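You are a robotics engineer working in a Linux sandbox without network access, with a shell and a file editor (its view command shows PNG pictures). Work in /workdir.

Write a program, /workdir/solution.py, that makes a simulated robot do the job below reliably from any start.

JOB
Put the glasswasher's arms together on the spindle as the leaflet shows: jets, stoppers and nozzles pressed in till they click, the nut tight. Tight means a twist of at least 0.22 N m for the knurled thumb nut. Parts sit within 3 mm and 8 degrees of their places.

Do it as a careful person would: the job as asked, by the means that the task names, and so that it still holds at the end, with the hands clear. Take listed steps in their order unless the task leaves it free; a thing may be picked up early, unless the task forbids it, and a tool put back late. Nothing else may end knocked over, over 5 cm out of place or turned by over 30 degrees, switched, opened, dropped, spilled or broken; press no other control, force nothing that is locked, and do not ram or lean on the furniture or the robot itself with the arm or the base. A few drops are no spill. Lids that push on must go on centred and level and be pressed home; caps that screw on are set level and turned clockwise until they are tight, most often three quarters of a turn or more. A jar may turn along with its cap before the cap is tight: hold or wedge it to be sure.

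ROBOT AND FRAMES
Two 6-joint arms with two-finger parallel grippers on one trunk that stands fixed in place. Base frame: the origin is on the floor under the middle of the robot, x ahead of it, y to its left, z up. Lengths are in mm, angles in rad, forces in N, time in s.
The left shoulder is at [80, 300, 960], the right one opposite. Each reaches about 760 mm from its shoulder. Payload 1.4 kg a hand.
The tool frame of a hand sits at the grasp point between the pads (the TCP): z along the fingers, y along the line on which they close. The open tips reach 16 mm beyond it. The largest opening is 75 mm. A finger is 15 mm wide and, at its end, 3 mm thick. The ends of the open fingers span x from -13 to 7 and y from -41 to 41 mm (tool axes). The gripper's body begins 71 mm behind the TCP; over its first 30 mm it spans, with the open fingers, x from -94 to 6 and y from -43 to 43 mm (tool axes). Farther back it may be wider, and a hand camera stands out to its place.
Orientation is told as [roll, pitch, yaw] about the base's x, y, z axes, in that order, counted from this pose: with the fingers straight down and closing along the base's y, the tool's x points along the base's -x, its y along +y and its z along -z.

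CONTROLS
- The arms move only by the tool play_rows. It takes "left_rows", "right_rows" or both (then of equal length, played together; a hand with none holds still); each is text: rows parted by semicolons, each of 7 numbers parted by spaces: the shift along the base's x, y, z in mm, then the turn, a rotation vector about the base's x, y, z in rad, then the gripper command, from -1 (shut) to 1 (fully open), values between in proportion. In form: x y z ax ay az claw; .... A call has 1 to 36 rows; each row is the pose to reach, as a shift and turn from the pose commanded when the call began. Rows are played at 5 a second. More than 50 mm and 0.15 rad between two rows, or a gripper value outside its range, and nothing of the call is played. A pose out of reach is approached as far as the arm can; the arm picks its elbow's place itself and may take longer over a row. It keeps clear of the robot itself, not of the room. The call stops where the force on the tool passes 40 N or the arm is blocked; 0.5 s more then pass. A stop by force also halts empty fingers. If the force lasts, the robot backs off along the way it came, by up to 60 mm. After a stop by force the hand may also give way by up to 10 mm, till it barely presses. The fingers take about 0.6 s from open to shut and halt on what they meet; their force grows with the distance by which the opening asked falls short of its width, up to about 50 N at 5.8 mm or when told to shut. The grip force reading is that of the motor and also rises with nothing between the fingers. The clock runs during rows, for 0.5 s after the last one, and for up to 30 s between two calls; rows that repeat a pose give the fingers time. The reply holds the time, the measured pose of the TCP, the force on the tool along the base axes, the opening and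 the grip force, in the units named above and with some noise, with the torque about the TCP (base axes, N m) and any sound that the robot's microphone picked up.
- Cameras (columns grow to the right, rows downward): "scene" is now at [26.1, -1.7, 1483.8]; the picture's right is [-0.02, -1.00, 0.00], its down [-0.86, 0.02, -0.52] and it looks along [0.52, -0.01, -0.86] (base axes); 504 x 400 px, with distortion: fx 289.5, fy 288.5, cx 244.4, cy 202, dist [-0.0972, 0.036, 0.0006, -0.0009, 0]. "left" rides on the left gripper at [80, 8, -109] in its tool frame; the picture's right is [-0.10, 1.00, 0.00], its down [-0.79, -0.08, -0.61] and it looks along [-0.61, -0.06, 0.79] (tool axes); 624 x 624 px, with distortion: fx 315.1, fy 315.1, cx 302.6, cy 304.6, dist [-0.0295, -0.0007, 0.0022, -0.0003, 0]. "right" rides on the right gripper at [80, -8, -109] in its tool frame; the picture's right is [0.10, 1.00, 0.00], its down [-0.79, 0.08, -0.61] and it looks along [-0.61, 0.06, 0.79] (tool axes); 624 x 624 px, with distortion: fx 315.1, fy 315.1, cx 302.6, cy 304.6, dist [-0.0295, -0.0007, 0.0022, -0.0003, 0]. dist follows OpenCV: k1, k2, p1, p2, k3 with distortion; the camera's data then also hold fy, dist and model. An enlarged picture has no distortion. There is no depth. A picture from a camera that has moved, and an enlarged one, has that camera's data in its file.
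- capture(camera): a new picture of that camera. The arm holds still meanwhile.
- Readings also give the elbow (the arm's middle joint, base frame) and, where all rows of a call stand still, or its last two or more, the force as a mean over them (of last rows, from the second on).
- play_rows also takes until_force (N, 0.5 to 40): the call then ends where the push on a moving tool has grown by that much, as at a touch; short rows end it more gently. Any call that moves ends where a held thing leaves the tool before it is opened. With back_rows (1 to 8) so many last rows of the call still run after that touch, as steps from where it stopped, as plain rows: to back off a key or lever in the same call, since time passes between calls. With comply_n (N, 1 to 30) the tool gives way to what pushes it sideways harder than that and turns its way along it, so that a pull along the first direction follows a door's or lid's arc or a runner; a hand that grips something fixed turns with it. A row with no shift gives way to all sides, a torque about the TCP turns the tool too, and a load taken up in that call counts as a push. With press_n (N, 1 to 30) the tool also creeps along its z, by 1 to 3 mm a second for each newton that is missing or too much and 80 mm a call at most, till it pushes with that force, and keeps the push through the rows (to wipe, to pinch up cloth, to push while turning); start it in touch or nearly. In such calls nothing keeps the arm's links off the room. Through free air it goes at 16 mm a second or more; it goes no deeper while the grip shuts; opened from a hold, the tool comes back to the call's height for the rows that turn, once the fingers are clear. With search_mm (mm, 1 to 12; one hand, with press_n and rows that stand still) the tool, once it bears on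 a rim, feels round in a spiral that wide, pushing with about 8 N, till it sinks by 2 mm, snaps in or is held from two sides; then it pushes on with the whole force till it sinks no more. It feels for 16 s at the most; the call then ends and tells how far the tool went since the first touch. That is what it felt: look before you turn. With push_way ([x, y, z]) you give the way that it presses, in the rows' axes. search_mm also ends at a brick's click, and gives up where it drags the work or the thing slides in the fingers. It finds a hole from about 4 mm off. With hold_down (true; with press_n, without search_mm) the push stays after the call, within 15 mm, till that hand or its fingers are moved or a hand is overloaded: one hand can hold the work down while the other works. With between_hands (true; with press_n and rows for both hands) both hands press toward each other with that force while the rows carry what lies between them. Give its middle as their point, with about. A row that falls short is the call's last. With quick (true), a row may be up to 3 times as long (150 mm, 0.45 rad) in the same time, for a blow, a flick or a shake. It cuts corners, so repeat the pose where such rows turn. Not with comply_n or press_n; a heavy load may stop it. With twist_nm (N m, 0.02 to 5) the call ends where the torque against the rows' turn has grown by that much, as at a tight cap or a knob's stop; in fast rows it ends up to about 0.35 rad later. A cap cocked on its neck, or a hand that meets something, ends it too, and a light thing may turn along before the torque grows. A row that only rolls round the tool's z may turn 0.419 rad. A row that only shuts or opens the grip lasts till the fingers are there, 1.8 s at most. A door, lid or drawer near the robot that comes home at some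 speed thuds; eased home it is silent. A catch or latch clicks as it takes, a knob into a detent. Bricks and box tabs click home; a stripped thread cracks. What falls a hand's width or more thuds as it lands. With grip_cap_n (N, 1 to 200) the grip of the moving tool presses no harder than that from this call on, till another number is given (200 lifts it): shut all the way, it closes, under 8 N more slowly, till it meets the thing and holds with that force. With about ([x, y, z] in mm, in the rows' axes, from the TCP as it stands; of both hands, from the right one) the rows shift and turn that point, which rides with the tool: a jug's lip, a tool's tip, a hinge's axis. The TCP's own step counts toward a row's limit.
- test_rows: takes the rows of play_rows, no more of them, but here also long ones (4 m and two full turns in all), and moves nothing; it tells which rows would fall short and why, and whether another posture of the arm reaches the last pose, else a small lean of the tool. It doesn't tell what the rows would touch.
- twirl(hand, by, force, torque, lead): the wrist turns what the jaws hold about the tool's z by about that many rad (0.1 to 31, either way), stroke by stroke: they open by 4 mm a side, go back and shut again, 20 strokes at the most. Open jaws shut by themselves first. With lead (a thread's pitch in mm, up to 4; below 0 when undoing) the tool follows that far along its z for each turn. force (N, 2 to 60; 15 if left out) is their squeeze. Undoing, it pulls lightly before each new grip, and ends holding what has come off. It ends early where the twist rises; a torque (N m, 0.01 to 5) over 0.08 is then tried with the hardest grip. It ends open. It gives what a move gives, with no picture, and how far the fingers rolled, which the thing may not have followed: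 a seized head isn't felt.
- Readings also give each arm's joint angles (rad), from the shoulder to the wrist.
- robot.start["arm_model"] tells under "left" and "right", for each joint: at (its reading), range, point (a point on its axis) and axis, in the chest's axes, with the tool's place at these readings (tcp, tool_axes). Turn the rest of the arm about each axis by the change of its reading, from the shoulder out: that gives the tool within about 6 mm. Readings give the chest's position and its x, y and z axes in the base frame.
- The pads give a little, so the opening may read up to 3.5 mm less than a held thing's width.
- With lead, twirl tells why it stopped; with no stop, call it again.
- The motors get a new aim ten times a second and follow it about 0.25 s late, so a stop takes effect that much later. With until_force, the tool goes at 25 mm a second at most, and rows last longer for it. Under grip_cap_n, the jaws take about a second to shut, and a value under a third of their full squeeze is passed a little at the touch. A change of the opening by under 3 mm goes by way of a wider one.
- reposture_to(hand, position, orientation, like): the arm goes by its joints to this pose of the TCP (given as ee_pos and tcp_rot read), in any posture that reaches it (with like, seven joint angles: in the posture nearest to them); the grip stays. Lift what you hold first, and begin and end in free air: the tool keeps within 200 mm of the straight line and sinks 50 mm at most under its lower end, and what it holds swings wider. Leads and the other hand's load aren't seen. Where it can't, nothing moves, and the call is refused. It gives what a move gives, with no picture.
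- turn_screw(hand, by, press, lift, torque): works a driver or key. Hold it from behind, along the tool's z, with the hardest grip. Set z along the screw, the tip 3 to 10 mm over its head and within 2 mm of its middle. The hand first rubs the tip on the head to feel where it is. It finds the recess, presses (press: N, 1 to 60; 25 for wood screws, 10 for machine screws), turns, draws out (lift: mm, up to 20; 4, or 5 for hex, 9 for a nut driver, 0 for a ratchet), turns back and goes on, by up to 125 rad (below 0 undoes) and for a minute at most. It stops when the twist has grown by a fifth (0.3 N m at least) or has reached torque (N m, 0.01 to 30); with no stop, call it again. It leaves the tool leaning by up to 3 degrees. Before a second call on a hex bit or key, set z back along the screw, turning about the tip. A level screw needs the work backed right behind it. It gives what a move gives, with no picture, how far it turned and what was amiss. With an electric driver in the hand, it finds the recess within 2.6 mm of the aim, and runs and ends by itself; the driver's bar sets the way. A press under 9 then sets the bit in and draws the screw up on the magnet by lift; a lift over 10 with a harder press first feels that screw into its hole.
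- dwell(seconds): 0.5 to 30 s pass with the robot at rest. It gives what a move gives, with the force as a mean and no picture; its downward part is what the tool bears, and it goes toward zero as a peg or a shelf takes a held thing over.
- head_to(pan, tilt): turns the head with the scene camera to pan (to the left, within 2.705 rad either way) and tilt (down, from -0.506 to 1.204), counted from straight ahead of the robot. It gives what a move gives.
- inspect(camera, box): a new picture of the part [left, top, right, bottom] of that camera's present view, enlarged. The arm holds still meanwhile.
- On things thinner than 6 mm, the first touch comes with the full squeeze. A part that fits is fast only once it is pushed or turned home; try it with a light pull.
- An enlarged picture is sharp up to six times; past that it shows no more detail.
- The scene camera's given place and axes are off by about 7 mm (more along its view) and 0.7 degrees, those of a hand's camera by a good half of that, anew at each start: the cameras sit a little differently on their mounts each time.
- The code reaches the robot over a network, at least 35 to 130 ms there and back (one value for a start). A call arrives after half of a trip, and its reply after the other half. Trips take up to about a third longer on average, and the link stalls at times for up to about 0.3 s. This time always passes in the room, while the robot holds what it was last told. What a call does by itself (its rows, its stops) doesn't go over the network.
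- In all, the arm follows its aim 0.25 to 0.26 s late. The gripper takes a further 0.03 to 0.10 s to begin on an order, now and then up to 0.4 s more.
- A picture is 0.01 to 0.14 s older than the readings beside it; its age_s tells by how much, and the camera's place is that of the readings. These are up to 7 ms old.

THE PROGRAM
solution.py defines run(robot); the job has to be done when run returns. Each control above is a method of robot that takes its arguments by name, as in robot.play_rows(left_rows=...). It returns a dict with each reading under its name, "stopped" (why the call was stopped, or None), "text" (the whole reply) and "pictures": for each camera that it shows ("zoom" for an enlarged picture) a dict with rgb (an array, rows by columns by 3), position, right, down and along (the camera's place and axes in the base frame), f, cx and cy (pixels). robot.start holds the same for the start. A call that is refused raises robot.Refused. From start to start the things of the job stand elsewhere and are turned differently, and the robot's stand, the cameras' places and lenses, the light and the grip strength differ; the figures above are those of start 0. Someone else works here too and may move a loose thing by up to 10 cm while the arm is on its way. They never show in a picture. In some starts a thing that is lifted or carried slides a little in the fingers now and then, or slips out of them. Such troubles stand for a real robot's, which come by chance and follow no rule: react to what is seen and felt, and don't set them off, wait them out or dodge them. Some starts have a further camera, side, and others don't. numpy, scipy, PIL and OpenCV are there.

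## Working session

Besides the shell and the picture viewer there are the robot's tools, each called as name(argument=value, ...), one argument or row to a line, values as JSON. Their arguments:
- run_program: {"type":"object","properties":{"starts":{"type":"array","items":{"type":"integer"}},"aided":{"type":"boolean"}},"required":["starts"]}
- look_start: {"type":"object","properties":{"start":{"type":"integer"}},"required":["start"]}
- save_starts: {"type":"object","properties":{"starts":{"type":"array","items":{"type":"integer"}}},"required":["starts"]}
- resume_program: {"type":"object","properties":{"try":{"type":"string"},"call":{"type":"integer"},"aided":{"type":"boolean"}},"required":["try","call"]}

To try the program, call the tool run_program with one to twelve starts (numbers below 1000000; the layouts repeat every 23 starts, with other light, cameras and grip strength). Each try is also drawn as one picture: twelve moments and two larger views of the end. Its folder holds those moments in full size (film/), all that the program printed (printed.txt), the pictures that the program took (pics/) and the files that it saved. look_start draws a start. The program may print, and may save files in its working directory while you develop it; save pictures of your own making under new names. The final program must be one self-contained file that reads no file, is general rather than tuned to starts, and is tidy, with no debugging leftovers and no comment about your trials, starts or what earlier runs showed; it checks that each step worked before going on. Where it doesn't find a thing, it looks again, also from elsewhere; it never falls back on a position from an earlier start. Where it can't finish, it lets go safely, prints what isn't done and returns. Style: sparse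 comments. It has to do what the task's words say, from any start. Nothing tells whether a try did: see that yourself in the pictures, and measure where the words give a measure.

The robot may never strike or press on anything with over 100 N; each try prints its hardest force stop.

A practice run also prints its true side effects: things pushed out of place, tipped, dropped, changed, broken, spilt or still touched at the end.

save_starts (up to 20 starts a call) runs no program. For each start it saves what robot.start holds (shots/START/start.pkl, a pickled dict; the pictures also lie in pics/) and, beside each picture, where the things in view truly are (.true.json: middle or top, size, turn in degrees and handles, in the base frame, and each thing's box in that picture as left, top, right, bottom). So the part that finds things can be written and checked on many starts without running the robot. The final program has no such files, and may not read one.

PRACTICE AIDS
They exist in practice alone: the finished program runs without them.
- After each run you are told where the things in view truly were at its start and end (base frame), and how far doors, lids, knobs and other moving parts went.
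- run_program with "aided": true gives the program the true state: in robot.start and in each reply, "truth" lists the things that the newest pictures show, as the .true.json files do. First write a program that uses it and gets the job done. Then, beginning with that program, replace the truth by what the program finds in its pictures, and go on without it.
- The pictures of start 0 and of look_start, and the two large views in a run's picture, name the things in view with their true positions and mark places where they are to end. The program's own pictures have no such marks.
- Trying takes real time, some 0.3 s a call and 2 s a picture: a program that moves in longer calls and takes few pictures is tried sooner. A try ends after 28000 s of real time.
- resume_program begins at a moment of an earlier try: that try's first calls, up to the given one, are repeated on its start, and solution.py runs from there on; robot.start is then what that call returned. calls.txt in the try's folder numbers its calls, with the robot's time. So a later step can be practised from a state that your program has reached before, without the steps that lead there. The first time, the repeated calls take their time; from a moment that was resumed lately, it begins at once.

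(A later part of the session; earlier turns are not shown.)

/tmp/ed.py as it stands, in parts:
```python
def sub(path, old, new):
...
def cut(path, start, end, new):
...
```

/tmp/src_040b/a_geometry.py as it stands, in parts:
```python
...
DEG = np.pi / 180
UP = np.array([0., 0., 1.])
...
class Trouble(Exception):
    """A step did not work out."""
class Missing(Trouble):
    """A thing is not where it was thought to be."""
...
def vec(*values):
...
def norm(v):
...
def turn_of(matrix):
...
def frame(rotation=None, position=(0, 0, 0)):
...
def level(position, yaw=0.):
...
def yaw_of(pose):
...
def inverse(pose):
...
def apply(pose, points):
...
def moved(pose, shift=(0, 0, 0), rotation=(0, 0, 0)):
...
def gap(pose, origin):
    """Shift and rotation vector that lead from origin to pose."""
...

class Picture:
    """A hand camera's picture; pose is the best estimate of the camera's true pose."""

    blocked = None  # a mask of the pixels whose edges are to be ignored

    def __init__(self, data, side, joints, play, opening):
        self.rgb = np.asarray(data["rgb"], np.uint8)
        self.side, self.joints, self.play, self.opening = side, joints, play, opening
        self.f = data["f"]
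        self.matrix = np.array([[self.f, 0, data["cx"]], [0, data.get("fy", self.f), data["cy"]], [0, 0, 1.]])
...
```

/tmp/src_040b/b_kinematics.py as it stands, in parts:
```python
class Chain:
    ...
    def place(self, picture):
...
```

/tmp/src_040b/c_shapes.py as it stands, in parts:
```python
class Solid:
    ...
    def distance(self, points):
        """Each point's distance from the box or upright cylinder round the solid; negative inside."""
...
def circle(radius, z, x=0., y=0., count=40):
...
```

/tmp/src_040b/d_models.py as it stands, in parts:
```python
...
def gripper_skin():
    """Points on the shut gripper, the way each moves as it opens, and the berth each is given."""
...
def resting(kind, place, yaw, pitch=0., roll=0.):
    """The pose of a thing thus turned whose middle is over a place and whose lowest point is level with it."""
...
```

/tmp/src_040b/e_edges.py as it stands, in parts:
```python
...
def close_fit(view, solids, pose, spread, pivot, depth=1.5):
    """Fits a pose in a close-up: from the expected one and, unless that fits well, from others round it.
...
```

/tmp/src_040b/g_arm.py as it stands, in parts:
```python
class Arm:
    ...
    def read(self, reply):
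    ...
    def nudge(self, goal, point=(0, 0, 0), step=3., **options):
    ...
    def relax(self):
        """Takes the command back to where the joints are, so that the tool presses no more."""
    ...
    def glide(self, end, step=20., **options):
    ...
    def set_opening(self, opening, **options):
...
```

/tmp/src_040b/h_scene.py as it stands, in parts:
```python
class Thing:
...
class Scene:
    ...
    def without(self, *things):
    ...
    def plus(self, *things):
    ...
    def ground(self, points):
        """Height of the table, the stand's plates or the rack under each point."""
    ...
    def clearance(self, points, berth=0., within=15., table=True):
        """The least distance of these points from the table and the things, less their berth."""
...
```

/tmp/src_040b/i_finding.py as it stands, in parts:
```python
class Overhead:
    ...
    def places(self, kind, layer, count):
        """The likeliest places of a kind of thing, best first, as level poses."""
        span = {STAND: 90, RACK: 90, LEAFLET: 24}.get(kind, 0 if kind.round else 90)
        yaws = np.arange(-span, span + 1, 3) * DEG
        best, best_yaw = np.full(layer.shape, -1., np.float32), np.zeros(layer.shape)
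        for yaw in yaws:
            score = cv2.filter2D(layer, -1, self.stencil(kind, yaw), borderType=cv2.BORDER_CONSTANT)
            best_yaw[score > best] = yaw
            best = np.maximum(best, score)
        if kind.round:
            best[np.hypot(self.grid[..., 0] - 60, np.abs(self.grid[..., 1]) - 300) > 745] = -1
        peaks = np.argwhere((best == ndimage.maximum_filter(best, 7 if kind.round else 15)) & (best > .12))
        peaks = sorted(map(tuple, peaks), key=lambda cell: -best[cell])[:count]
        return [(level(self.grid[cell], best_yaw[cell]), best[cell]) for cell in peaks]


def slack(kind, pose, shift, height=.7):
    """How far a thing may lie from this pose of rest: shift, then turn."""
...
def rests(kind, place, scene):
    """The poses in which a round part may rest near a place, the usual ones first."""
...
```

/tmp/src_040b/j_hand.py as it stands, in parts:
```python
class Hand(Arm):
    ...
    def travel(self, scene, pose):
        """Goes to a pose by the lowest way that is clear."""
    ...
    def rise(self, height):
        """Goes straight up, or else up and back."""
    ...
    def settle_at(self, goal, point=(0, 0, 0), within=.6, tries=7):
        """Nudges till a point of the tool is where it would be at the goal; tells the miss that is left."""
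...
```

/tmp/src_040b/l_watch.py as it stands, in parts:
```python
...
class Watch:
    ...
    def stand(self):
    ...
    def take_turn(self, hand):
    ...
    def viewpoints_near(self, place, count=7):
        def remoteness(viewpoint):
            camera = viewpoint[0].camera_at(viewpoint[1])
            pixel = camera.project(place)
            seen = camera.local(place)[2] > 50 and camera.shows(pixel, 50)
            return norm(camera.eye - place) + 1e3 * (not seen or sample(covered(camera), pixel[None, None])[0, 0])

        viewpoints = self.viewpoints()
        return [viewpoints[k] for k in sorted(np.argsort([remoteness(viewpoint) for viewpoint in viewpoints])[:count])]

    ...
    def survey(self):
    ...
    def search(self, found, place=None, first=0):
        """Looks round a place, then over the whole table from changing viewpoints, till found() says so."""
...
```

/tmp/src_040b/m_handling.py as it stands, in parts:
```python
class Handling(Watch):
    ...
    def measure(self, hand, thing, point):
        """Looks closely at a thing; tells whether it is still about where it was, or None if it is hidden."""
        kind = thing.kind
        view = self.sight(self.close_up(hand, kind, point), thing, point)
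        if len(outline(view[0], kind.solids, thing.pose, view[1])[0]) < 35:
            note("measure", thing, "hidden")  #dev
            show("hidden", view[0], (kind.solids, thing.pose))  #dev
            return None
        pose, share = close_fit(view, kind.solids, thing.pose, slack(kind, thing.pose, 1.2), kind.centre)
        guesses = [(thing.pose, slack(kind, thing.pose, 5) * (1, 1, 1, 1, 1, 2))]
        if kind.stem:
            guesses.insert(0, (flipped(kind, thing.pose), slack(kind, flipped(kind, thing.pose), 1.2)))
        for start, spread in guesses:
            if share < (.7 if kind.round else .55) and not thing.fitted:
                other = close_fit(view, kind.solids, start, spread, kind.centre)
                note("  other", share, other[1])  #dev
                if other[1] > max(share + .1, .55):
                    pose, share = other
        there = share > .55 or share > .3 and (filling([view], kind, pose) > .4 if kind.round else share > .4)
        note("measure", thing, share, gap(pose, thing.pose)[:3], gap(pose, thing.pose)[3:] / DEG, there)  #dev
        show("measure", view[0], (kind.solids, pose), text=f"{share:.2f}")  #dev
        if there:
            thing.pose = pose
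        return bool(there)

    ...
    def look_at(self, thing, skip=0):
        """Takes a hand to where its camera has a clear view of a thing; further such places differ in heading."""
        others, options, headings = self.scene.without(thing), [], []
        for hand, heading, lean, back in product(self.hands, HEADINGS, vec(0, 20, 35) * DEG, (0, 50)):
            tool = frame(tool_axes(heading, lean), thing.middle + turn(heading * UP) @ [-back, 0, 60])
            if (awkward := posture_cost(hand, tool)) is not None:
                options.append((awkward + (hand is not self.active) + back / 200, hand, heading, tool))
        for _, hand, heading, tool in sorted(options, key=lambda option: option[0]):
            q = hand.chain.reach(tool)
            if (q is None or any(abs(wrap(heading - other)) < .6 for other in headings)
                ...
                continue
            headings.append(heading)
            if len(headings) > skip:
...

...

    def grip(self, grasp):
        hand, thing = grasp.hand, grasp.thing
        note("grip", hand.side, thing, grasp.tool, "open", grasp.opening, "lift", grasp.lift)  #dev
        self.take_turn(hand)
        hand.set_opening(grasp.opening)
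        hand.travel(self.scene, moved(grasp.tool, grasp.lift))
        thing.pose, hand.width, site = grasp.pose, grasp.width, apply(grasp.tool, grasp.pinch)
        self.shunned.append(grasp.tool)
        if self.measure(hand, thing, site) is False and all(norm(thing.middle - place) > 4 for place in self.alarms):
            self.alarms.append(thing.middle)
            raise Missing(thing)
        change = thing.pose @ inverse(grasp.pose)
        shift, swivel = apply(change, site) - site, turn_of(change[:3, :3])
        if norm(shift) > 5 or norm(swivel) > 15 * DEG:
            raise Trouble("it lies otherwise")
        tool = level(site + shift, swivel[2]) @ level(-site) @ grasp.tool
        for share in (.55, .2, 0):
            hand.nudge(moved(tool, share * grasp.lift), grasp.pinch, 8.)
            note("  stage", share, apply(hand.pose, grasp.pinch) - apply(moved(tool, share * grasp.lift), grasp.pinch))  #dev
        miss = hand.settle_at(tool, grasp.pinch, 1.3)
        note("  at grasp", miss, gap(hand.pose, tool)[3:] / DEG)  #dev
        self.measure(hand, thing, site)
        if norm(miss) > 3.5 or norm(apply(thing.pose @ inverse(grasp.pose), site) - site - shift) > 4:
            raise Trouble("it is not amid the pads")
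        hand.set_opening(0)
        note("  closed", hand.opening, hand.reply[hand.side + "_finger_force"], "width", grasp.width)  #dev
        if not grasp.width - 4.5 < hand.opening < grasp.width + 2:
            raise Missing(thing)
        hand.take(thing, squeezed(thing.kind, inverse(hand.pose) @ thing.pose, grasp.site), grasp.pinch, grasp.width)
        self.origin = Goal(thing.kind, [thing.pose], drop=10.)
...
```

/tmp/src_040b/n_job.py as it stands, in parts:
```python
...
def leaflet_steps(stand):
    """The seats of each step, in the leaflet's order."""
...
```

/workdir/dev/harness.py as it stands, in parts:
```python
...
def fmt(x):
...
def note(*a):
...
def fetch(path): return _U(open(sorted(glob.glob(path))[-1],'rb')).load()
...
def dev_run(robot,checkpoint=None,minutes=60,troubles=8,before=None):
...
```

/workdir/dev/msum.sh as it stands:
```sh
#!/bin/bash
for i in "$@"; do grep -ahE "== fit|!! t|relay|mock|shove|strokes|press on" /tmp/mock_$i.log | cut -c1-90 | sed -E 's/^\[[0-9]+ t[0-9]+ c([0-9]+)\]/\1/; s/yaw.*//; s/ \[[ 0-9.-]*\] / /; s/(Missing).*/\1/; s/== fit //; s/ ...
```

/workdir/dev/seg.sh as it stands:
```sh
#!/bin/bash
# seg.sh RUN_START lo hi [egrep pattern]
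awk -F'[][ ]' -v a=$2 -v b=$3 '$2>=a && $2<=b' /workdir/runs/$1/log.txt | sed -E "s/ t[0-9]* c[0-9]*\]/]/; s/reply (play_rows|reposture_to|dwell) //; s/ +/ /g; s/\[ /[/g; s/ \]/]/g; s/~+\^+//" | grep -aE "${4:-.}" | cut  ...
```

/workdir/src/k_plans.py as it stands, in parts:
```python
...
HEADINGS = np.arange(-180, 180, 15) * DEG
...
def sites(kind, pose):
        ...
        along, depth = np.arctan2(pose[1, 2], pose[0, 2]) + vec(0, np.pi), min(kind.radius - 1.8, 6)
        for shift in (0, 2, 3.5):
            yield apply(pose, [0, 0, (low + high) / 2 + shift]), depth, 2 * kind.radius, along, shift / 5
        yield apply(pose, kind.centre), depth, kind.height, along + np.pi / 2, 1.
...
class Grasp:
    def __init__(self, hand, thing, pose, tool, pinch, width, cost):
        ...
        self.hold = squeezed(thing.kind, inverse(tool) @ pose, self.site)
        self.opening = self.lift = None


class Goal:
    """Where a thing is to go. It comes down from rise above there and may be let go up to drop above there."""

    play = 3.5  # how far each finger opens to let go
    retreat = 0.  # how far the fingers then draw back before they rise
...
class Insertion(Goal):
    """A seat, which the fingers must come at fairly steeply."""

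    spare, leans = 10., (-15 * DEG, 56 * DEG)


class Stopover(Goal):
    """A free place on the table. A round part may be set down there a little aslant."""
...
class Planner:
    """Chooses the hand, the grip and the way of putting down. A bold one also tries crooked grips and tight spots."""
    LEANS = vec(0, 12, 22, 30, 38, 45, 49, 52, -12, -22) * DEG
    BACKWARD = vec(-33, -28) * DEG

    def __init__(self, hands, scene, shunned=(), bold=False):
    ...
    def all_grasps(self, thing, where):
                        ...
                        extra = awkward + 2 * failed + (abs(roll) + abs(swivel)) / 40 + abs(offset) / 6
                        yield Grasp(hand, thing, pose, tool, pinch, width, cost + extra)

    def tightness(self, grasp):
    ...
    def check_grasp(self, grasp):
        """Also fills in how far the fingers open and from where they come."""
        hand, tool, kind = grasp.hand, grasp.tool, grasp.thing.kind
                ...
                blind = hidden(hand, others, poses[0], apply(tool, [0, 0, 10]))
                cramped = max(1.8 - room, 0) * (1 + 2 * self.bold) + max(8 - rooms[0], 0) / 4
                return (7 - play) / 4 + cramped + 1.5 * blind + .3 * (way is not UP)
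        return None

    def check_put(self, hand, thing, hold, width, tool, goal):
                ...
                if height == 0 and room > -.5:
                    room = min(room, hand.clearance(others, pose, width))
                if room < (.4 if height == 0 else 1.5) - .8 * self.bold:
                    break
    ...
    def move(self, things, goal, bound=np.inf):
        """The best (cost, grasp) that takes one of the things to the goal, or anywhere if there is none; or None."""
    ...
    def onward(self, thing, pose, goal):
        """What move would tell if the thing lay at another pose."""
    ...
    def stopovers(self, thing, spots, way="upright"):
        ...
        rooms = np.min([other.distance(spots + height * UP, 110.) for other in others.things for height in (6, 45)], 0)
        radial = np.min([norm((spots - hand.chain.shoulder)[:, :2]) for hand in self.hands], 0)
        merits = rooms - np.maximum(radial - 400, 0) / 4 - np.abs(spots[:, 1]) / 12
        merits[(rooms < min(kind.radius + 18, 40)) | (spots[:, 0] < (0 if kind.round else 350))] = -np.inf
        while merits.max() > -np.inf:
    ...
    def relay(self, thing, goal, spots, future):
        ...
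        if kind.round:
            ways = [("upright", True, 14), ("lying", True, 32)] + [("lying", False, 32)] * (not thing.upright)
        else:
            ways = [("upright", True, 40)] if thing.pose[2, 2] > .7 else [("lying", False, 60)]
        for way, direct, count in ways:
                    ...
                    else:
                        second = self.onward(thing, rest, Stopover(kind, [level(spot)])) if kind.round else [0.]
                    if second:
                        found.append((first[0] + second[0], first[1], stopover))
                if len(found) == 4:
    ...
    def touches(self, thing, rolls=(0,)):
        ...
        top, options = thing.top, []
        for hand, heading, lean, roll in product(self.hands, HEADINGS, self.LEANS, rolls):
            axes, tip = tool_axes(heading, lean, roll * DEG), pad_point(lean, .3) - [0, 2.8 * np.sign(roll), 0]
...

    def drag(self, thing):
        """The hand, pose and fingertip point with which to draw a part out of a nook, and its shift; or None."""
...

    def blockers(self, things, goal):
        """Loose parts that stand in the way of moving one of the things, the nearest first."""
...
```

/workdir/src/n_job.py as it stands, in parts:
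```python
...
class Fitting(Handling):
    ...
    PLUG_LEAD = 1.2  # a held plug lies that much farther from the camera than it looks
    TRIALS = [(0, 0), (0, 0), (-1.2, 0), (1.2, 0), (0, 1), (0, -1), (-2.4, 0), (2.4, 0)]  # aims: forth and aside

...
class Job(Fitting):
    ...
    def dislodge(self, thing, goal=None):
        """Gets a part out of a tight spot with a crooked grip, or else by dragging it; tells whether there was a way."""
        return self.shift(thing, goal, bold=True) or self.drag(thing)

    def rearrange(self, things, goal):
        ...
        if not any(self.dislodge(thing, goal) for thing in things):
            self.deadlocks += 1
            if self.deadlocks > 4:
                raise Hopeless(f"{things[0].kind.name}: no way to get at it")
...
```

```bash
cd /workdir; grep -ah "!! trouble" runs/040_start*/log.txt | sed -E 's/.*!! trouble //; s/<<run.*//; s/ [~^]+$//' | sort | uniq -c | sort -rn; W=170 dev/seg.sh 040_start10 133 166 | head -70
```

```text
     18 Missing(
     12 Trouble('no way to put it down')
      4 Trouble('it lies otherwise')
      4 Trouble('it is not amid the pads')
      2 Trouble('it does not go in')
[138] at grasp [-2.51 4.14 10.99] [3.88 1.19 -0.61]
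[139] other 0.68 0.67
[139] other 0.68 0.66
[139] measure nozzle@[550.2 -145.6 766.8] yaw0.0 tilt180.0 0.68 [-0.85 3.29 -0.64] [-0.09 -0. 0.] True
[139] !! trouble Trouble('it is not amid the pads') 
[139] !! recover Trouble it is not amid the pads
[141] relay nozzle@[549.3 -142.3 766.2] yaw0.0 tilt179.9 None None
[141] relay nozzle@[549.3 -142.3 766.2] yaw0.0 tilt179.9 T[383. -66.7 747.] h140 l90 12.14
[141] grip right nozzle@[549.3 -142.3 766.2] yaw0.0 tilt179.9 T[549.4 -152.8 766.7] h90 l49 open 20.00 lift [0. 0. 40.]
[144] other 0.57 0.92
[144] measure nozzle@[549.3 -142.3 766.2] yaw0.0 tilt179.9 0.92 [1.05 -1.68 -21.56] [-179.97 -0. -0.05] True
[144] !! trouble Trouble('it lies otherwise') 
[144] !! recover Trouble it lies otherwise
[146] relay nozzle@[550.4 -144. 744.6] yaw0.0 tilt0.1 None None
[146] relay nozzle@[550.4 -144. 744.6] yaw0.0 tilt0.1 T[435. -135. 740.] h-0 l-180 2.09
[146] grip right nozzle@[550.4 -144. 744.6] yaw0.0 tilt0.1 T[550.6 -144.7 768.9] h-75 l-0 open 28.00 lift [0. 0. 40.]
[149] measure nozzle@[550.4 -144. 744.6] yaw0.0 tilt0.1 0.75 [-0.27 -0.85 0.24] [0.01 -0.01 -0.] True
[150] stage 0.55 [-11.7 3.61 -1.51]
[151] stage 0.20 [-11.74 3.11 9.6]
[152] stage 0 [-12.13 3.87 16.16]
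[159] at grasp [-12.26 4.25 16.32] [1.87 2.58 0.45]
[160] measure nozzle@[550.1 -144.8 744.8] yaw0.0 tilt0.1 0.80 [-0.5 1.17 -0.42] [0. -0.02 -0.] True
[160] !! trouble Trouble('it is not amid the pads') 
[160] !! recover Trouble it is not amid the pads
[162] relay nozzle@[549.6 -143.6 744.4] yaw0.0 tilt0.1 None None
[162] relay nozzle@[549.6 -143.6 744.4] yaw0.0 tilt0.1 T[435. -135. 740.] h-0 l-180 4.85
[162] grip right nozzle@[549.6 -143.6 744.4] yaw0.0 tilt0.1 T[544.5 -146.7 768.7] h-90 l-12 open 20.00 lift [0. 0. 40.]
[165] measure nozzle@[549.6 -143.6 744.4] yaw0.0 tilt0.1 0.83 [0.04 -1.44 0.15] [0.01 0.02 0.] True
[166] stage 0.55 [-1.04 0.2 -8.14]
```

```bash
cd /workdir; cat > /tmp/st.py <<'EOF'
import re,glob,numpy as np
np.set_printoptions(precision=1,suppress=True,linewidth=200)
S={}; G=[]
for f in glob.glob('runs/040_start*/log.txt'):
    L=open(f,errors='ignore').read().splitlines()
    for i,l in enumerate(L):
        m=re.search(r'stage ([\d.]+) \[(.*?)\]',l)
        if m: S.setdefault(m[1],[]).append(np.array(m[2].split(),float))
        if 'at grasp' in l:
            for k in L[i+1:i+5]:
                m=re.search(r'measure (.*?)@.*tilt[\d.]+ ([\d.]+) \[(.*?)\]',k)
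                if m: G.append(np.array(m[3].split(),float)); break
for k,v in S.items():
    v=np.array(v); lat=np.linalg.norm(v[:,:2],axis=1)
    print(k,len(v),'lat',np.percentile(lat,[50,90,97,99,100]),'z',np.percentile(v[:,2],[0,1,3,10,50,90,97,99,100]))
G=np.array(G); print(len(G),np.percentile(np.linalg.norm(G[:,:2],axis=1),[50,90,97,99,100]),np.percentile(G[:,2],[0,1,3,10,50,90,97,99,100]))
EOF
python3 /tmp/st.py
```

```text
0.55 297 lat [ 1.2  2.5  3.4  4.9 12.2] z [-8.1 -5.4 -3.6 -2.6 -0.3  2.6  4.1  5.5  7.1]
0.20 297 lat [ 0.9  2.1  3.5  5.  12.1] z [-7.6 -5.3 -3.4 -2.1 -0.2  2.   4.   5.4  9.6]
0 297 lat [ 0.9  2.2  3.5  5.5 12.7] z [-4.3 -3.  -2.2 -1.6 -0.2  2.   4.1  6.3 16.2]
287 [0.6 2.1 3.3 3.7 4.4] [-1.5 -1.2 -0.9 -0.6 -0.1  0.3  0.6  0.8  1.4]
```

```bash
cd /workdir; cat > /tmp/e2.py <<'EOF'
exec(open('/workdir/dev/ed.py').read())
sub('k_plans.py', '''                    room = min(room, hand.clearance(others, pose, width))
''','''                    room = min(room, hand.clearance(others, moved(pose, self.bold * UP), width - 2))
''')
sub('k_plans.py', '''        for shift in (0, 2, 3.5):
''','''        for shift in (0, 2, 3.5, 5.5, 7.5) if kind.stem else (0, 2, 3.5):
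''')
sub('k_plans.py', '''    """A seat, which the fingers must come at fairly steeply."""

    spare, leans = 10., (-15 * DEG, 56 * DEG)
''','''    """A seat, which the fingers must come at fairly steeply unless it is very far."""

    spare = 10.

    @property
    def leans(self):
        return vec(-15, 56 if remoteness(self.poses[0][:3, 3]) < 680 else 64) * DEG
''')
sub('a_geometry.py', '''class Picture:
''','''def remoteness(points):
    """The level distance from the nearer shoulder."""
    return np.hypot(points[..., 0] - 60, np.abs(points[..., 1]) - 300)


class Picture:
''')
sub('i_finding.py','''best[np.hypot(self.grid[..., 0] - 60, np.abs(self.grid[..., 1]) - 300) > 745] = -1''','''best[remoteness(self.grid) > 745] = -1''')
sub('l_watch.py','''        def remoteness(viewpoint):''','''        def distance(viewpoint):''')
sub('l_watch.py','''np.argsort([remoteness(viewpoint) for''','''np.argsort([distance(viewpoint) for''')
sub('k_plans.py','''        radial = np.min([norm((spots - hand.chain.shoulder)[:, :2]) for hand in self.hands], 0)
        merits = rooms - np.maximum(radial - 400, 0) / 4 - np.abs(spots[:, 1]) / 12
''','''        merits = rooms - np.maximum(remoteness(spots) - 400, 0) / 4 - np.abs(spots[:, 1]) / 12
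''')
sub('k_plans.py','''        self.opening = self.lift = None
''','''        self.opening = self.lift = self.cramped = None
''')
sub('k_plans.py','''                        yield Grasp(hand, thing, pose, tool, pinch, width, cost + extra)
''','''                        if failed < 3:
                            yield Grasp(hand, thing, pose, tool, pinch, width, cost + extra)
''')
sub('k_plans.py','''                cramped = max(1.8 - room, 0) * (1 + 2 * self.bold) + max(8 - rooms[0], 0) / 4
                return (7 - play) / 4 + cramped + 1.5 * blind + .3 * (way is not UP)
''','''                grasp.cramped = min(rooms) < 4
                close = max(1.8 - room, 0) * (1 + 2 * self.bold) + max(8 - rooms[0], 0) / 4
                return (7 - play) / 4 + close + 1.5 * blind + .3 * (way is not UP)
''')
sub('k_plans.py','''        """Also fills in how far the fingers open and from where they come."""''','''        """Also fills in how far the fingers open, from where they come and whether that way is cramped."""''')
sub('k_plans.py','''            ways = [("upright", True, 14), ("lying", True, 32)] + [("lying", False, 32)] * (not thing.upright)
''','''            ways = [("upright", True, 14), ("lying", True, 32)]
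            ways += [("upright", False, 14), ("lying", False, 32)] * (not thing.upright)
''')
sub('k_plans.py','''                    else:
                        second = self.onward(thing, rest, Stopover(kind, [level(spot)])) if kind.round else [0.]
''','''                    elif kind.round and way == "lying":
                        second = self.onward(thing, rest, Stopover(kind, [level(spot)]))
                    else:
                        second = [0.]
''')
sub('k_plans.py','''product(self.hands, HEADINGS, self.LEANS, rolls):''','''product(self.hands, HEADINGS, np.r_[self.LEANS, self.FLAT], rolls):''')
sub('k_plans.py','''    BACKWARD = vec(-33, -28) * DEG
''','''    BACKWARD, FLAT = vec(-33, -28) * DEG, vec(57, 62) * DEG
''')
cut('k_plans.py','    def drag(self, thing):','    def blockers(','''    def rake(self, thing):
        """The hand, fingertip point and first and last pose of a sweep that takes a part out of a nook; or None."""
        others, skin, fingers = self.scene.without(thing), apply(thing.pose, thing.kind.skin), gripper_skin()[0]
        depths = np.linspace(np.ptp(skin[:, 2]) - 5, 2, 5)
        ways = [(way, others.clearance(place[None] + 20 * UP, within=40., table=False) / 4 - remoteness(place) / 6)
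                for way in circle(1, 0, count=24) for place in [thing.middle + 30 * way]
                if all(others.clearance(skin + length * way + UP) > -1 for length in (10, 20, 30))]

        def sweep(hand, tool, way, margin):
            """The lowest sweep with that much room, and how far below the part's top it begins and ends."""
            for depth in depths:
                starts = (moved(tool, -back * way - depth * UP) for back in range(6, 40, 2))
                start = next((pose for pose in starts if thing.distance(apply(pose, fingers)).min() > 2), None)
                if start is None or not hand.fits(others, [moved(start, rise * UP) for rise in (0, 12, 25)], 0, margin):
                    continue
                for deeper in depths[depths >= depth]:
                    end = moved(tool, 22 * way - deeper * UP)
                    poses = [moved(start, share * gap(end, start)[:3]) for share in (1, .5, .25, .75)]
                    if hand.fits(others, poses + [moved(end, 20 * UP)], 0, margin):
                        return start, end, depth, deeper
            return None

        touches = ((hand, tool, tip) for hand, tool, tip in self.touches(thing, (0, 25, -25, 40, -40, 50, -50, 60, -60))
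                   if hand.fits(others, [moved(tool, -2 * UP)], 0, 0))
        touches = list(islice(touches, 40))
        for margin in (3, 1.5, 0):
            options = [(merit + min(plan[2], 8) + plan[3] / 2 + 4 * abs(way @ tool[:3, 1]), (hand, tip, *plan[:2]))
                       for (hand, tool, tip), (way, merit) in product(touches, ways)
                       if (plan := sweep(hand, tool, way, margin))]
            if options:
                return max(options, key=lambda option: option[0])[1]
        return None

''')
cut('m_handling.py','    def drag(self, thing):',None,'''    def rake(self, thing):
        """Sweeps a small part that cannot be gripped out of its nook, if there is a way, and has it sought anew."""
        planner = self.planner()
        if plan := thing.kind.round and not planner.move([thing], None) and planner.rake(thing):
            hand, hand.spot, start, end = plan
            note("rake", hand.side, thing, start, end)  #dev
            self.take_turn(hand)
            hand.set_opening(0)
            hand.hold = frame(position=hand.spot)
            hand.travel(self.scene, moved(start, 25 * UP))
            for height in (14, 6, 0):
                hand.settle_at(moved(start, height * UP), hand.spot, 1.3, 3)
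            note("  rake from", hand.foot - apply(start, hand.spot), hand.force)  #dev
            hand.glide(end, 4., free=False)
            note("  raked", hand.foot - apply(end, hand.spot), hand.force)  #dev
            hand.relax()
            hand.rise(20)
            raise Missing(thing)
''')
sub('n_job.py','''or else by dragging it; tells whether there was a way."""
        return self.shift(thing, goal, bold=True) or self.drag(thing)''','''or else by raking; tells whether there was a way."""
        return self.shift(thing, goal, bold=True) or self.rake(thing)''')
sub('n_job.py','''            self.deadlocks += 1
''','''            self.deadlocks, self.shunned = self.deadlocks + 1, []
''')
sub('n_job.py','''(-1.2, 0), (1.2, 0), (0, 1), (0, -1), (-2.4, 0), (2.4, 0)]''','''(-1.2, 0), (1.2, 0), (-2.4, 0), (2.4, 0), (0, 1), (0, -1)]''')
sub('m_handling.py','''vec(0, 20, 35) * DEG, (0, 50)):''','''vec(0, 20, 35, 48) * DEG, (0, 50, 90)):''')
sub('m_handling.py','''        there = share > .55 or''','''        if share < .45 and kind.round and not thing.fitted:
            fits = [close_fit(view, kind.solids, start, slack(kind, start, 3), kind.centre)
                    for start in rests(kind, thing.middle, self.scene)]
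            pose, share = max([(pose, share)] + [fit for fit in fits if fit[1] > .65], key=lambda fit: fit[1])
        there = share > .55 or''')
cut('m_handling.py','    def grip(self, grasp):','        hand.set_opening(0)\n        note("  closed"','''    def grip(self, grasp):
        hand, thing = grasp.hand, grasp.thing
        note("grip", hand.side, thing, grasp.tool, "open", grasp.opening, "lift", grasp.lift, grasp.cramped)  #dev
        self.take_turn(hand)
        hand.set_opening(grasp.opening)
        hand.travel(self.scene, moved(grasp.tool, grasp.lift))
        thing.pose, hand.width, site = grasp.pose, grasp.width, apply(grasp.tool, grasp.pinch)
        self.shunned.append(grasp.tool)
        if self.measure(hand, thing, site) is False and all(norm(thing.middle - place) > 4 for place in self.alarms):
            self.alarms.append(thing.middle)
            raise Missing(thing)
        tool = grasp.updated(7)
        if norm(gap(tool, grasp.tool)[:3]) > 1.5:  # the play of the joints may have misled the camera
            hand.settle_at(moved(tool, .85 * grasp.lift), grasp.pinch, 1.5, 2)
            self.measure(hand, thing, site)
            tool = grasp.updated(5)
        for share in (.8, .6, .4, .2, 0) if grasp.cramped else (.55, .2, 0):
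            stage = moved(tool, share * grasp.lift)
            hand.nudge(stage, grasp.pinch, 8.)
            miss = hand.settle_at(stage, grasp.pinch, 1.8, int(grasp.cramped))
            note("  stage", share, miss)  #dev
            if max(norm(miss[:2]), miss[2]) > 8:
                raise Trouble("the fingers meet something")
        miss = hand.settle_at(tool, grasp.pinch, 1.3)
        note("  at grasp", miss, gap(hand.pose, tool)[3:] / DEG)  #dev
        self.measure(hand, thing, site)
        if norm(miss) > 3.5 or norm(apply(thing.pose, grasp.site) - apply(tool, grasp.pinch)) > 4:
            raise Trouble("it is not amid the pads")
''')
sub('k_plans.py','''

class Goal:
''','''
    def updated(self, within):
        """The tool's pose for the thing as it is now known to lie."""
        site, change = apply(self.tool, self.pinch), self.thing.pose @ inverse(self.pose)
        shift, swivel = apply(change, site) - site, turn_of(change[:3, :3])
        if norm(shift) > within or norm(swivel) > 15 * DEG:
            raise Trouble("it lies otherwise")
        return level(site + shift, swivel[2]) @ level(-site) @ self.tool


class Goal:
''')
EOF
python3 /tmp/e2.py; sed -n 55,85p src/k_plans.py
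cat > /tmp/t9.py <<'EOF'
exec(open('/workdir/dev/lib.py').read())
job=fetch('runs/036_start9/keep/0056_step.pkl')
th=min(job.scene.of(BLUE,YELLOW),key=lambda t:norm(apply(inverse(job.stand.pose),t.middle)[:2]-[104.5,-7.5])); print(fmt(th))
t=time.time(); plan=job.planner().rake(th); print(time.time()-t)
h,tip,a,b=plan; print(h.side,tip,fmt(a),fmt(b),apply(a,tip)-th.pose[:3,3],apply(b,tip)-th.pose[:3,3],a[:3,1],[h.clearance(job.scene.without(th),p,0) for p in (a,b)])
EOF
python3 /tmp/t9.py
```

```text
    hold = hold.copy()
    point, axis = apply(hold, site), hold[:3, 2]
    hold[:3, :3] = tip_onto(axis, unit(axis * ([0, 1, 0] if abs(axis[1]) > .7 else [1, 0, 1]))) @ hold[:3, :3]
    return moved(hold, point * [1, 0, 1] - apply(hold, site))


class Grasp:
    def __init__(self, hand, thing, pose, tool, pinch, width, cost):
        self.hand, self.thing, self.pose = hand, thing, pose
        self.tool, self.pinch, self.width, self.cost = tool, pinch, width, cost
        self.site = apply(inverse(pose) @ tool, pinch)
        self.hold = squeezed(thing.kind, inverse(tool) @ pose, self.site)
        self.opening = self.lift = self.cramped = None

    def updated(self, within):
        """The tool's pose for the thing as it is now known to lie."""
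        site, change = apply(self.tool, self.pinch), self.thing.pose @ inverse(self.pose)
        shift, swivel = apply(change, site) - site, turn_of(change[:3, :3])
        if norm(shift) > within or norm(swivel) > 15 * DEG:
            raise Trouble("it lies otherwise")
        return level(site + shift, swivel[2]) @ level(-site) @ self.tool


class Goal:
    """Where a thing is to go. It comes down from rise above there and may be let go up to drop above there."""

    play = 3.5  # how far each finger opens to let go
    retreat = 0.  # how far the fingers then draw back before they rise
    spare = 0.  # how much reach the arm needs beyond it
    leans = (-np.pi, np.pi)

blue jet@[ 644.6 -161.2  745.3] yaw-0.0 tilt0.0
141.8013825416565
right [ 5.28 -2.8  15.85] T[ 633.2 -184.1  761.7] h-15 l12 T[ 658.7 -158.7  761.7] h-15 l12 [-9.89 -9.9   5.7 ] [15.56 15.56  5.7 ] [0.13 0.48 0.87] [np.float64(2.5124687399176584), np.float64(7.289171603377554)]
```

```bash
cd /workdir; cat > /tmp/t9.py <<'EOF'
exec(open('/workdir/dev/lib.py').read())
job=fetch('runs/036_start9/keep/0056_step.pkl')
thing=min(job.scene.of(BLUE,YELLOW),key=lambda t:norm(apply(inverse(job.stand.pose),t.middle)[:2]-[104.5,-7.5])); print(fmt(thing),fmt(job.stand))
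P=job.planner(); others=job.scene.without(thing); skin=apply(thing.pose,thing.kind.skin); fingers=gripper_skin()[0]
depths = np.linspace(np.ptp(skin[:, 2]) - 5, 2, 5)
t=time.time()
touches=[(hand, tool, tip) for hand, tool, tip in P.touches(thing, (0, 25, -25, 40, -40, 50, -50, 60, -60)) if hand.fits(others, [moved(tool, -2 * UP)], 0, 0)]
print(len(touches),time.time()-t)
for h,tool,tip in touches: print(h.side,fmt(tool),tool[:3,1],[round(h.clearance(others,moved(tool,-d*UP),0),1) for d in depths])
for a in range(-135,136,15):
    way=vec(np.cos(a*DEG),np.sin(a*DEG),0)
    if not all(others.clearance(skin + length * way + UP) > -1 for length in (10, 20, 30)): continue
    out=[]
    for L in (25,40,60):
        place=thing.middle+L*way; place[2]=others.ground(place[None])[0]
        there=Thing(thing.kind,resting(thing.kind,place,a*DEG,np.pi/2))
        for bold in (False,True):
            t=time.time(); m=Planner(job.hands,others.plus(there),bold=bold).move([there],None); out.append(f"{m[0]:.1f}" if m else '-'); out[-1]+=f"({time.time()-t:.0f}s)"
    print(a,*out,flush=True)
EOF
python3 /tmp/t9.py
```

```text
blue jet@[ 644.6 -161.2  745.3] yaw-0.0 tilt0.0 stand@[ 540.2 -153.2  740. ] yaw-0.3 tilt0.0
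30 11.574560403823853
right T[ 641.7 -170.4  780.5] h15 l38 [-0.2   0.74  0.64] [np.float64(0.3), np.float64(0.3), np.float64(0.3), np.float64(0.3), np.float64(0.3)]
right T[ 640.8 -171.6  779.2] h-30 l12 [0.32 0.56 0.77] [np.float64(1.3), np.float64(1.3), np.float64(1.3), np.float64(1.3), np.float64(1.3)]
right T[ 641.1 -171.7  779.3] h-15 l22 [0.17 0.62 0.77] [np.float64(1.2), np.float64(1.2), np.float64(1.2), np.float64(1.2), np.float64(1.2)]
right T[ 641.7 -172.1  779.2] h-0 l30 [0.   0.64 0.77] [np.float64(1.8), np.float64(1.8), np.float64(1.8), np.float64(1.8), np.float64(1.8)]
right T[ 641.3 -171.6  779.5] h30 l49 [-0.38  0.66  0.64] [np.float64(-1.0), np.float64(-0.3), np.float64(-0.2), np.float64(-0.2), np.float64(0.3)]
right T[ 640.5 -171.7  779.2] h30 l52 [-0.38  0.66  0.64] [np.float64(-4.0), np.float64(-1.6), np.float64(0.6), np.float64(0.7), np.float64(0.7)]
right T[ 642.3 -172.7  778.8] h15 l38 [-0.17  0.62  0.77] [np.float64(2.7), np.float64(2.7), np.float64(2.7), np.float64(2.7), np.float64(2.7)]
right T[ 642.4 -171.4  779.9] h30 l45 [-0.38  0.66  0.64] [np.float64(-0.8), np.float64(-0.8), np.float64(-0.7), np.float64(1.1), np.float64(1.9)]
right T[ 639.5 -171.7  778.8] h-0 l38 [0.   0.64 0.77] [np.float64(0.2), np.float64(0.2), np.float64(0.2), np.float64(0.2), np.float64(0.2)]
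right T[ 639.  -169.8  778.7] h-30 l-0 [0.32 0.56 0.77] [np.float64(0.4), np.float64(0.4), np.float64(0.4), np.float64(0.4), np.float64(0.4)]
right T[ 640.4 -172.6  778.4] h15 l45 [-0.17  0.62  0.77] [np.float64(1.2), np.float64(1.2), np.float64(1.2), np.float64(1.2), np.float64(1.2)]
right T[ 638.  -171.5  776.7] h-30 l-0 [0.25 0.43 0.87] [np.float64(0.6), np.float64(0.6), np.float64(0.6), np.float64(0.6), np.float64(0.6)]
right T[ 643.6 -172.3  779.2] h-15 l12 [0.17 0.62 0.77] [np.float64(4.4), np.float64(4.4), np.float64(4.4), np.float64(4.4), np.float64(4.4)]
right T[ 639.8 -173.4  777.1] h-30 l12 [0.25 0.43 0.87] [np.float64(2.8), np.float64(2.8), np.float64(2.8), np.float64(2.8), np.float64(2.8)]
right T[ 639.3 -172.5  778. ] h15 l49 [-0.17  0.62  0.77] [np.float64(-2.1), np.float64(0.7), np.float64(0.7), np.float64(0.7), np.float64(0.7)]
right T[ 640.5 -173.7  777.2] h-15 l22 [0.13 0.48 0.87] [np.float64(2.9), np.float64(2.9), np.float64(2.9), np.float64(2.9), np.float64(2.9)]
right T[ 641.6 -173.6  777.7] h30 l52 [-0.32  0.56  0.77] [np.float64(-6.1), np.float64(-3.6), np.float64(-3.4), np.float64(-2.4), np.float64(0.8)]
right T[ 643.1 -174.2  777.1] h-15 l12 [0.13 0.48 0.87] [np.float64(5.7), np.float64(5.7), np.float64(5.7), np.float64(5.7), np.float64(5.7)]
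right T[ 638.5 -172.3  777.7] h15 l52 [-0.17  0.62  0.77] [np.float64(-4.7), np.float64(-3.6), np.float64(-0.2), np.float64(0.2), np.float64(0.2)]
right T[ 637.4 -172.2  777.2] h-30 l22 [0.25 0.43 0.87] [np.float64(0.2), np.float64(0.2), np.float64(0.2), np.float64(0.2), np.float64(0.2)]
right T[ 641.7 -174.2  777.1] h-0 l30 [0.   0.5  0.87] [np.float64(3.9), np.float64(3.9), np.float64(3.9), np.float64(3.9), np.float64(3.9)]
right T[ 638.4 -173.   777.1] h-15 l30 [0.13 0.48 0.87] [np.float64(0.6), np.float64(0.6), np.float64(0.6), np.float64(0.6), np.float64(0.6)]
right T[ 639.5 -173.7  776.8] h-0 l38 [0.   0.5  0.87] [np.float64(1.9), np.float64(1.9), np.float64(1.9), np.float64(1.9), np.float64(1.9)]
right T[ 642.9 -174.6  776.8] h15 l38 [-0.13  0.48  0.87] [np.float64(2.1), np.float64(4.8), np.float64(4.8), np.float64(4.8), np.float64(4.8)]
right T[ 640.9 -174.5  776.5] h15 l45 [-0.13  0.48  0.87] [np.float64(-1.1), np.float64(2.3), np.float64(3.1), np.float64(3.1), np.float64(3.1)]
right T[ 643.9 -172.3  779.3] h-0 l22 [0.   0.64 0.77] [np.float64(4.2), np.float64(4.2), np.float64(4.2), np.float64(4.2), np.float64(4.2)]
right T[ 637.6 -173.   776.5] h-0 l45 [0.   0.5  0.87] [np.float64(-1.1), np.float64(0.6), np.float64(0.6), np.float64(0.6), np.float64(0.6)]
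right T[ 639.8 -174.3  776.2] h15 l49 [-0.13  0.48  0.87] [np.float64(-5.8), np.float64(-2.5), np.float64(0.9), np.float64(2.2), np.float64(2.2)]
right T[ 639.  -174.1  776. ] h15 l52 [-0.13  0.48  0.87] [np.float64(-4.6), np.float64(-4.3), np.float64(-2.8), np.float64(0.5), np.float64(1.5)]
right T[ 643.9 -174.4  777.2] h-0 l22 [0.   0.5  0.87] [np.float64(5.7), np.float64(6.0), np.float64(6.0), np.float64(6.0), np.float64(6.0)]
-120 2.5(1s) 2.6(3s) 1.0(0s) 1.2(1s) 1.0(0s) 1.2(2s)
-105 -(0s) 7.7(4s) -(0s) 1.7(1s) 1.6(0s) 1.7(1s)
-90 -(0s) -(3s) -(0s) 2.4(1s) 1.6(0s) 1.9(1s)
-75 -(0s) -(3s) -(0s) -(3s) 1.7(0s) 2.0(1s)
-60 -(0s) -(3s) -(0s) 8.1(3s) -(0s) 2.3(1s)
-45 -(0s) -(3s) -(0s) 6.5(3s) 2.7(0s) 2.9(1s)
-30 -(0s) -(3s) 5.8(0s) 5.8(2s) -(0s) 4.5(2s)
-15 -(0s) -(2s) -(0s) -(3s) -(0s) 5.1(2s)
0 -(0s) -(3s) -(0s) -(2s) -(0s) -(2s)
15 -(0s) -(3s) -(0s) -(2s) -(0s) -(2s)
30 -(0s) -(3s) -(0s) -(2s) -(0s) -(2s)
45 -(0s) -(3s) -(0s) -(3s) -(0s) -(2s)
60 -(0s) -(3s) -(0s) -(3s) -(0s) -(2s)
75 -(0s) -(3s) -(0s) -(2s) -(0s) -(2s)
90 -(0s) -(3s) -(0s) -(3s) -(0s) 10.9(2s)
```

```bash
cd /workdir; cat > /tmp/e3.py <<'EOF'
exec(open('/workdir/dev/ed.py').read())
cut('k_plans.py','    def rake(self, thing):','    def blockers(','''    def escapes(self, thing):
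        """The free ways along which a part may be pushed, with their lengths; first those that end where it can be gripped."""
        kind, others, skin, options = thing.kind, self.scene.without(thing), apply(thing.pose, thing.kind.skin), []
        for way in circle(1, 0, count=24):
            for length in (25, 40, 60):
                if min(others.clearance(skin + (length - back) * way + UP) for back in (0, 8, 16)) < -1:
                    break
                place = thing.middle + length * way
                place[2] = others.ground(place[None])[0]
                toppled = resting(kind, place, np.arctan2(way[1], way[0]), np.pi / 2)
                pose = toppled if kind.stem and thing.upright else moved(thing.pose, length * way)
                free = self.onward(thing, pose, None)
                options.append((remoteness(place) / 2 + (length if free else 200), way, length))
                if free:
                    break
        return [option[1:] for option in sorted(options, key=lambda option: option[0])]

    def sweep(self, thing, hand, tool, way, length):
        """The merit and the first and last pose of the lowest sweep from behind a part, given a touch of its top; or None."""
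        others, fingers = self.scene.without(thing), gripper_skin()[0]
        fingers, depths = fingers[fingers[:, 2] > -25], np.linspace(2 * (thing.top - thing.middle)[2] - 5, 2, 5)
        for depth in depths:
            starts = (moved(tool, -back * way - depth * UP) for back in range(8, 36, 2))
            start = next((pose for pose in starts if thing.distance(apply(pose, fingers), 3.).min() > 2), None)
            if start is None or not hand.fits(others, [moved(start, rise * UP) for rise in (0, 12, 25)], 0, .5):
                continue
            for deeper in depths[depths >= depth]:
                end = moved(tool, (length - 3) * way - deeper * UP)
                poses = [moved(start, share * gap(end, start)[:3]) for share in (1, .5, .25, .75, 0)]
                if hand.fits(others, poses + [moved(end, 20 * UP)], 0, .5):
                    room = min(hand.clearance(others, pose, 0) for pose in poses)
                    return 2 * min(room, 4) + min(depth, 8) + deeper / 2 + 4 * abs(way @ tool[:3, 1]), start, end
        return None

    def rake(self, thing):
        """The hand, fingertip point and first and last pose of a sweep that takes a part out of a nook; or None."""
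        others, rolls = self.scene.without(thing), (0, 25, -25, 40, -40, 50, -50, 60, -60)
        touches = list(islice(((hand, tool, tip) for hand, tool, tip in self.touches(thing, rolls)
                               if hand.fits(others, [moved(tool, -2 * UP)], 0, .5)), 40))
        for way, length in self.escapes(thing)[:16]:
            options = [(*plan, hand, tip) for hand, tool, tip in touches
                       if (plan := self.sweep(thing, hand, tool, way, length))]
            if options:
                return max(options, key=lambda option: option[0])[1:]
        return None

''')
sub('m_handling.py','hand, hand.spot, start, end = plan','start, end, hand, hand.spot = plan')
sub('k_plans.py','''"""The hand, fingertip point and first and last pose of a sweep that takes''','''"""The first and last pose, hand and fingertip point of a sweep that takes''')
EOF
python3 /tmp/e3.py
cat > /tmp/t9.py <<'EOF'
exec(open('/workdir/dev/lib.py').read())
job=fetch('runs/036_start9/keep/0056_step.pkl')
th=min(job.scene.of(BLUE,YELLOW),key=lambda t:norm(apply(inverse(job.stand.pose),t.middle)[:2]-[104.5,-7.5])); print(fmt(th))
t=time.time(); print([(round(np.arctan2(w[1],w[0])/DEG),l) for w,l in job.planner().escapes(th)],time.time()-t)
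t=time.time(); plan=job.planner().rake(th); print(time.time()-t)
a,b,h,tip=plan; print(h.side,tip,fmt(a),fmt(b),apply(a,tip)-th.pose[:3,3],apply(b,tip)-th.pose[:3,3],a[:3,1],[h.clearance(job.scene.without(th),p,0) for p in (a,b)])
EOF
python3 /tmp/t9.py
```

```text
blue jet@[ 644.6 -161.2  745.3] yaw-0.0 tilt0.0
[(-120, 25), (-105, 60), (-90, 60), (-30, 40), (-75, 60), (-45, 60), (-105, 40), (-105, 25), (-90, 40), (-90, 25), (105, 25), (-75, 25), (-75, 40), (90, 25), (-60, 25), (90, 40), (75, 25), (-60, 40), (-45, 25), (90, 60), (60, 25), (-30, 25), (-60, 60), (75, 40), (45, 25), (-45, 40), (-15, 25), (30, 25), (0, 25), (15, 25), (60, 40), (75, 60), (45, 40), (-15, 40), (30, 40), (0, 40), (15, 40), (60, 60), (45, 60), (-15, 60), (30, 60), (0, 60), (15, 60)] 6.414019584655762
17.236738920211792
right [ 5.28 -2.8  15.85] T[ 654.1 -155.2  775.1] h-15 l12 T[ 632.1 -193.3  761. ] h-15 l12 [11.01 19.05 19.1 ] [-10.99 -19.05   5.  ] [0.13 0.48 0.87] [np.float64(2.825683031152261), np.float64(4.962593120465954)]
```

```bash
cd /workdir; (timeout 560 python3 dev/mock.py 0.1 040_start3:1 > /tmp/m1.txt 2>&1 &) ; timeout 560 python3 dev/mock.py 0.1 036_start9:2 > /tmp/m2.txt 2>&1; sleep 5; cat /tmp/m1.txt /tmp/m2.txt; sed -i 's/shove|strokes/rake|strokes/' dev/msum.sh; dev/msum.sh 1 2
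```

```text
runs/040_start3/keep/0056_step.pkl 1 ok robot 1413s calls 615 cpu 122s left 0 snapped 12 turns 6.3
runs/036_start9/keep/0056_step.pkl 2 ok robot 1744s calls 725 cpu 373s left 0 snapped 12 turns 6.3
6 bush 3.07;14 relay blue jet@[581.7 -80.1 744.8] ;23 wash arm 4.92;27 blue jet 1.11;30 blue jet 1.02;33 blue jet 0.77;36 P;36 blue jet 2.61;39 P;40 yellow jet 0.76;43 yellow jet 0.76;46 stopper 0.76;48 stopper 8.98;51 P;53 sleeve 1.71;57 rinse arm 2.23;59 bush 1.87;61 nut 1.71;66 strokes right 42.00 65.00 -5.00 30.00;78 nozzle 0.76;80 nozzle 3.37;84 P;85 nozzle 1.72;113 relay nozzle@[480.1 -38.4 740. ] ;116 nozzle 6.21;119 P;
8 bush 2.51;14 relay blue jet@[ 644.6 -161.2 745.3] ;22 relay blue jet@[ 644.6 -161.2 745.3] ;44 rake right blue jet@[ 644.6 -161.2 745.3] ;46 rake from [0 0 0];46 raked [0 0 0];46 !! trouble Missing;54 relay yellow jet@[ 541.8 -270.4 745. ] ;62 relay nozzle@[ 537.1 -230. 744.8] ;68 wash arm 3.33;71 blue jet 0.41;74 blue jet 0.77;76 blue jet 1.23;78 P;79 yellow jet 0.12;81 P;81 P;83 yellow jet 0.88;115 relay blue jet@[ 627.9 -192.1 761.1] ;135 relay blue jet@[366.9 53. 748. ] ;137 blue jet 0.42;140 P;141 stopper 0.12;184 relay stopper@[ 380.9 -468.3 758.7] ;204 relay stopper@[358.2 170.9 750.4] ;206 mock: slip stopper@[335.1 176.7 750.4] ;206 !! trouble Missing;225 relay stopper@[335.1 176.7 750.4] ;227 stopper 0.76;228 P;229 sleeve 1.22;230 mock: slip sleeve@[ 500.8 -163.5 745. ] ;230 !! trouble Missing;237 relay sleeve@[ 500.8 -163.5 745. ] ;262 relay sleeve@[ 500.8 -163.5 745. ] ;290 rake right sleeve@[ 500.8 -163.5 745. ] ;290 rake from [0 0 0];290 raked [0 0 0];290 !! trouble Missing;318 relay sleeve@[ 466.6 -192.5 752.5] ;327 relay sleeve@[393.4 96. 752.5] ;329 sleeve 0.41;334 rinse arm 4.91;337 bush 0.48;340 nut 0.97;347 strokes right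 42.00 95.00 -65.00 15.00;357 nozzle 0.12;359 P;360 nozzle 0.80;362 P;363 nozzle 0.00;365 nozzle 1.71;366 P;
```

```bash
cd /workdir; cat > solution.py <<'EOF'
exec(open('/workdir/dev/lib.py').read())
def before(j):
    j.survey(); stand=j.stand
    stand.pose = level(np.r_[apply(stand.pose, 40 * UP)[:2], TABLE], yaw_of(stand.pose)); j.steps=leaflet_steps(stand.pose)
    if stand.pose[0,3]>575:
        todo=j.steps[5]+[max(j.steps[8],key=lambda s:s.pose[0,3])]
    else:
        th=min(j.scene.of(BLUE),key=lambda t:norm(apply(inverse(stand.pose),t.middle)[:2]-[104.5,-7.5]))
        j.scene.things=[t for t in j.scene.things]
        todo=j.steps[1]
    for s in j.seats: s.done=s not in todo
    return j
def run(robot): dev_run(robot,minutes=24,troubles=6,before=before)
EOF
```

```text
(no output)
```

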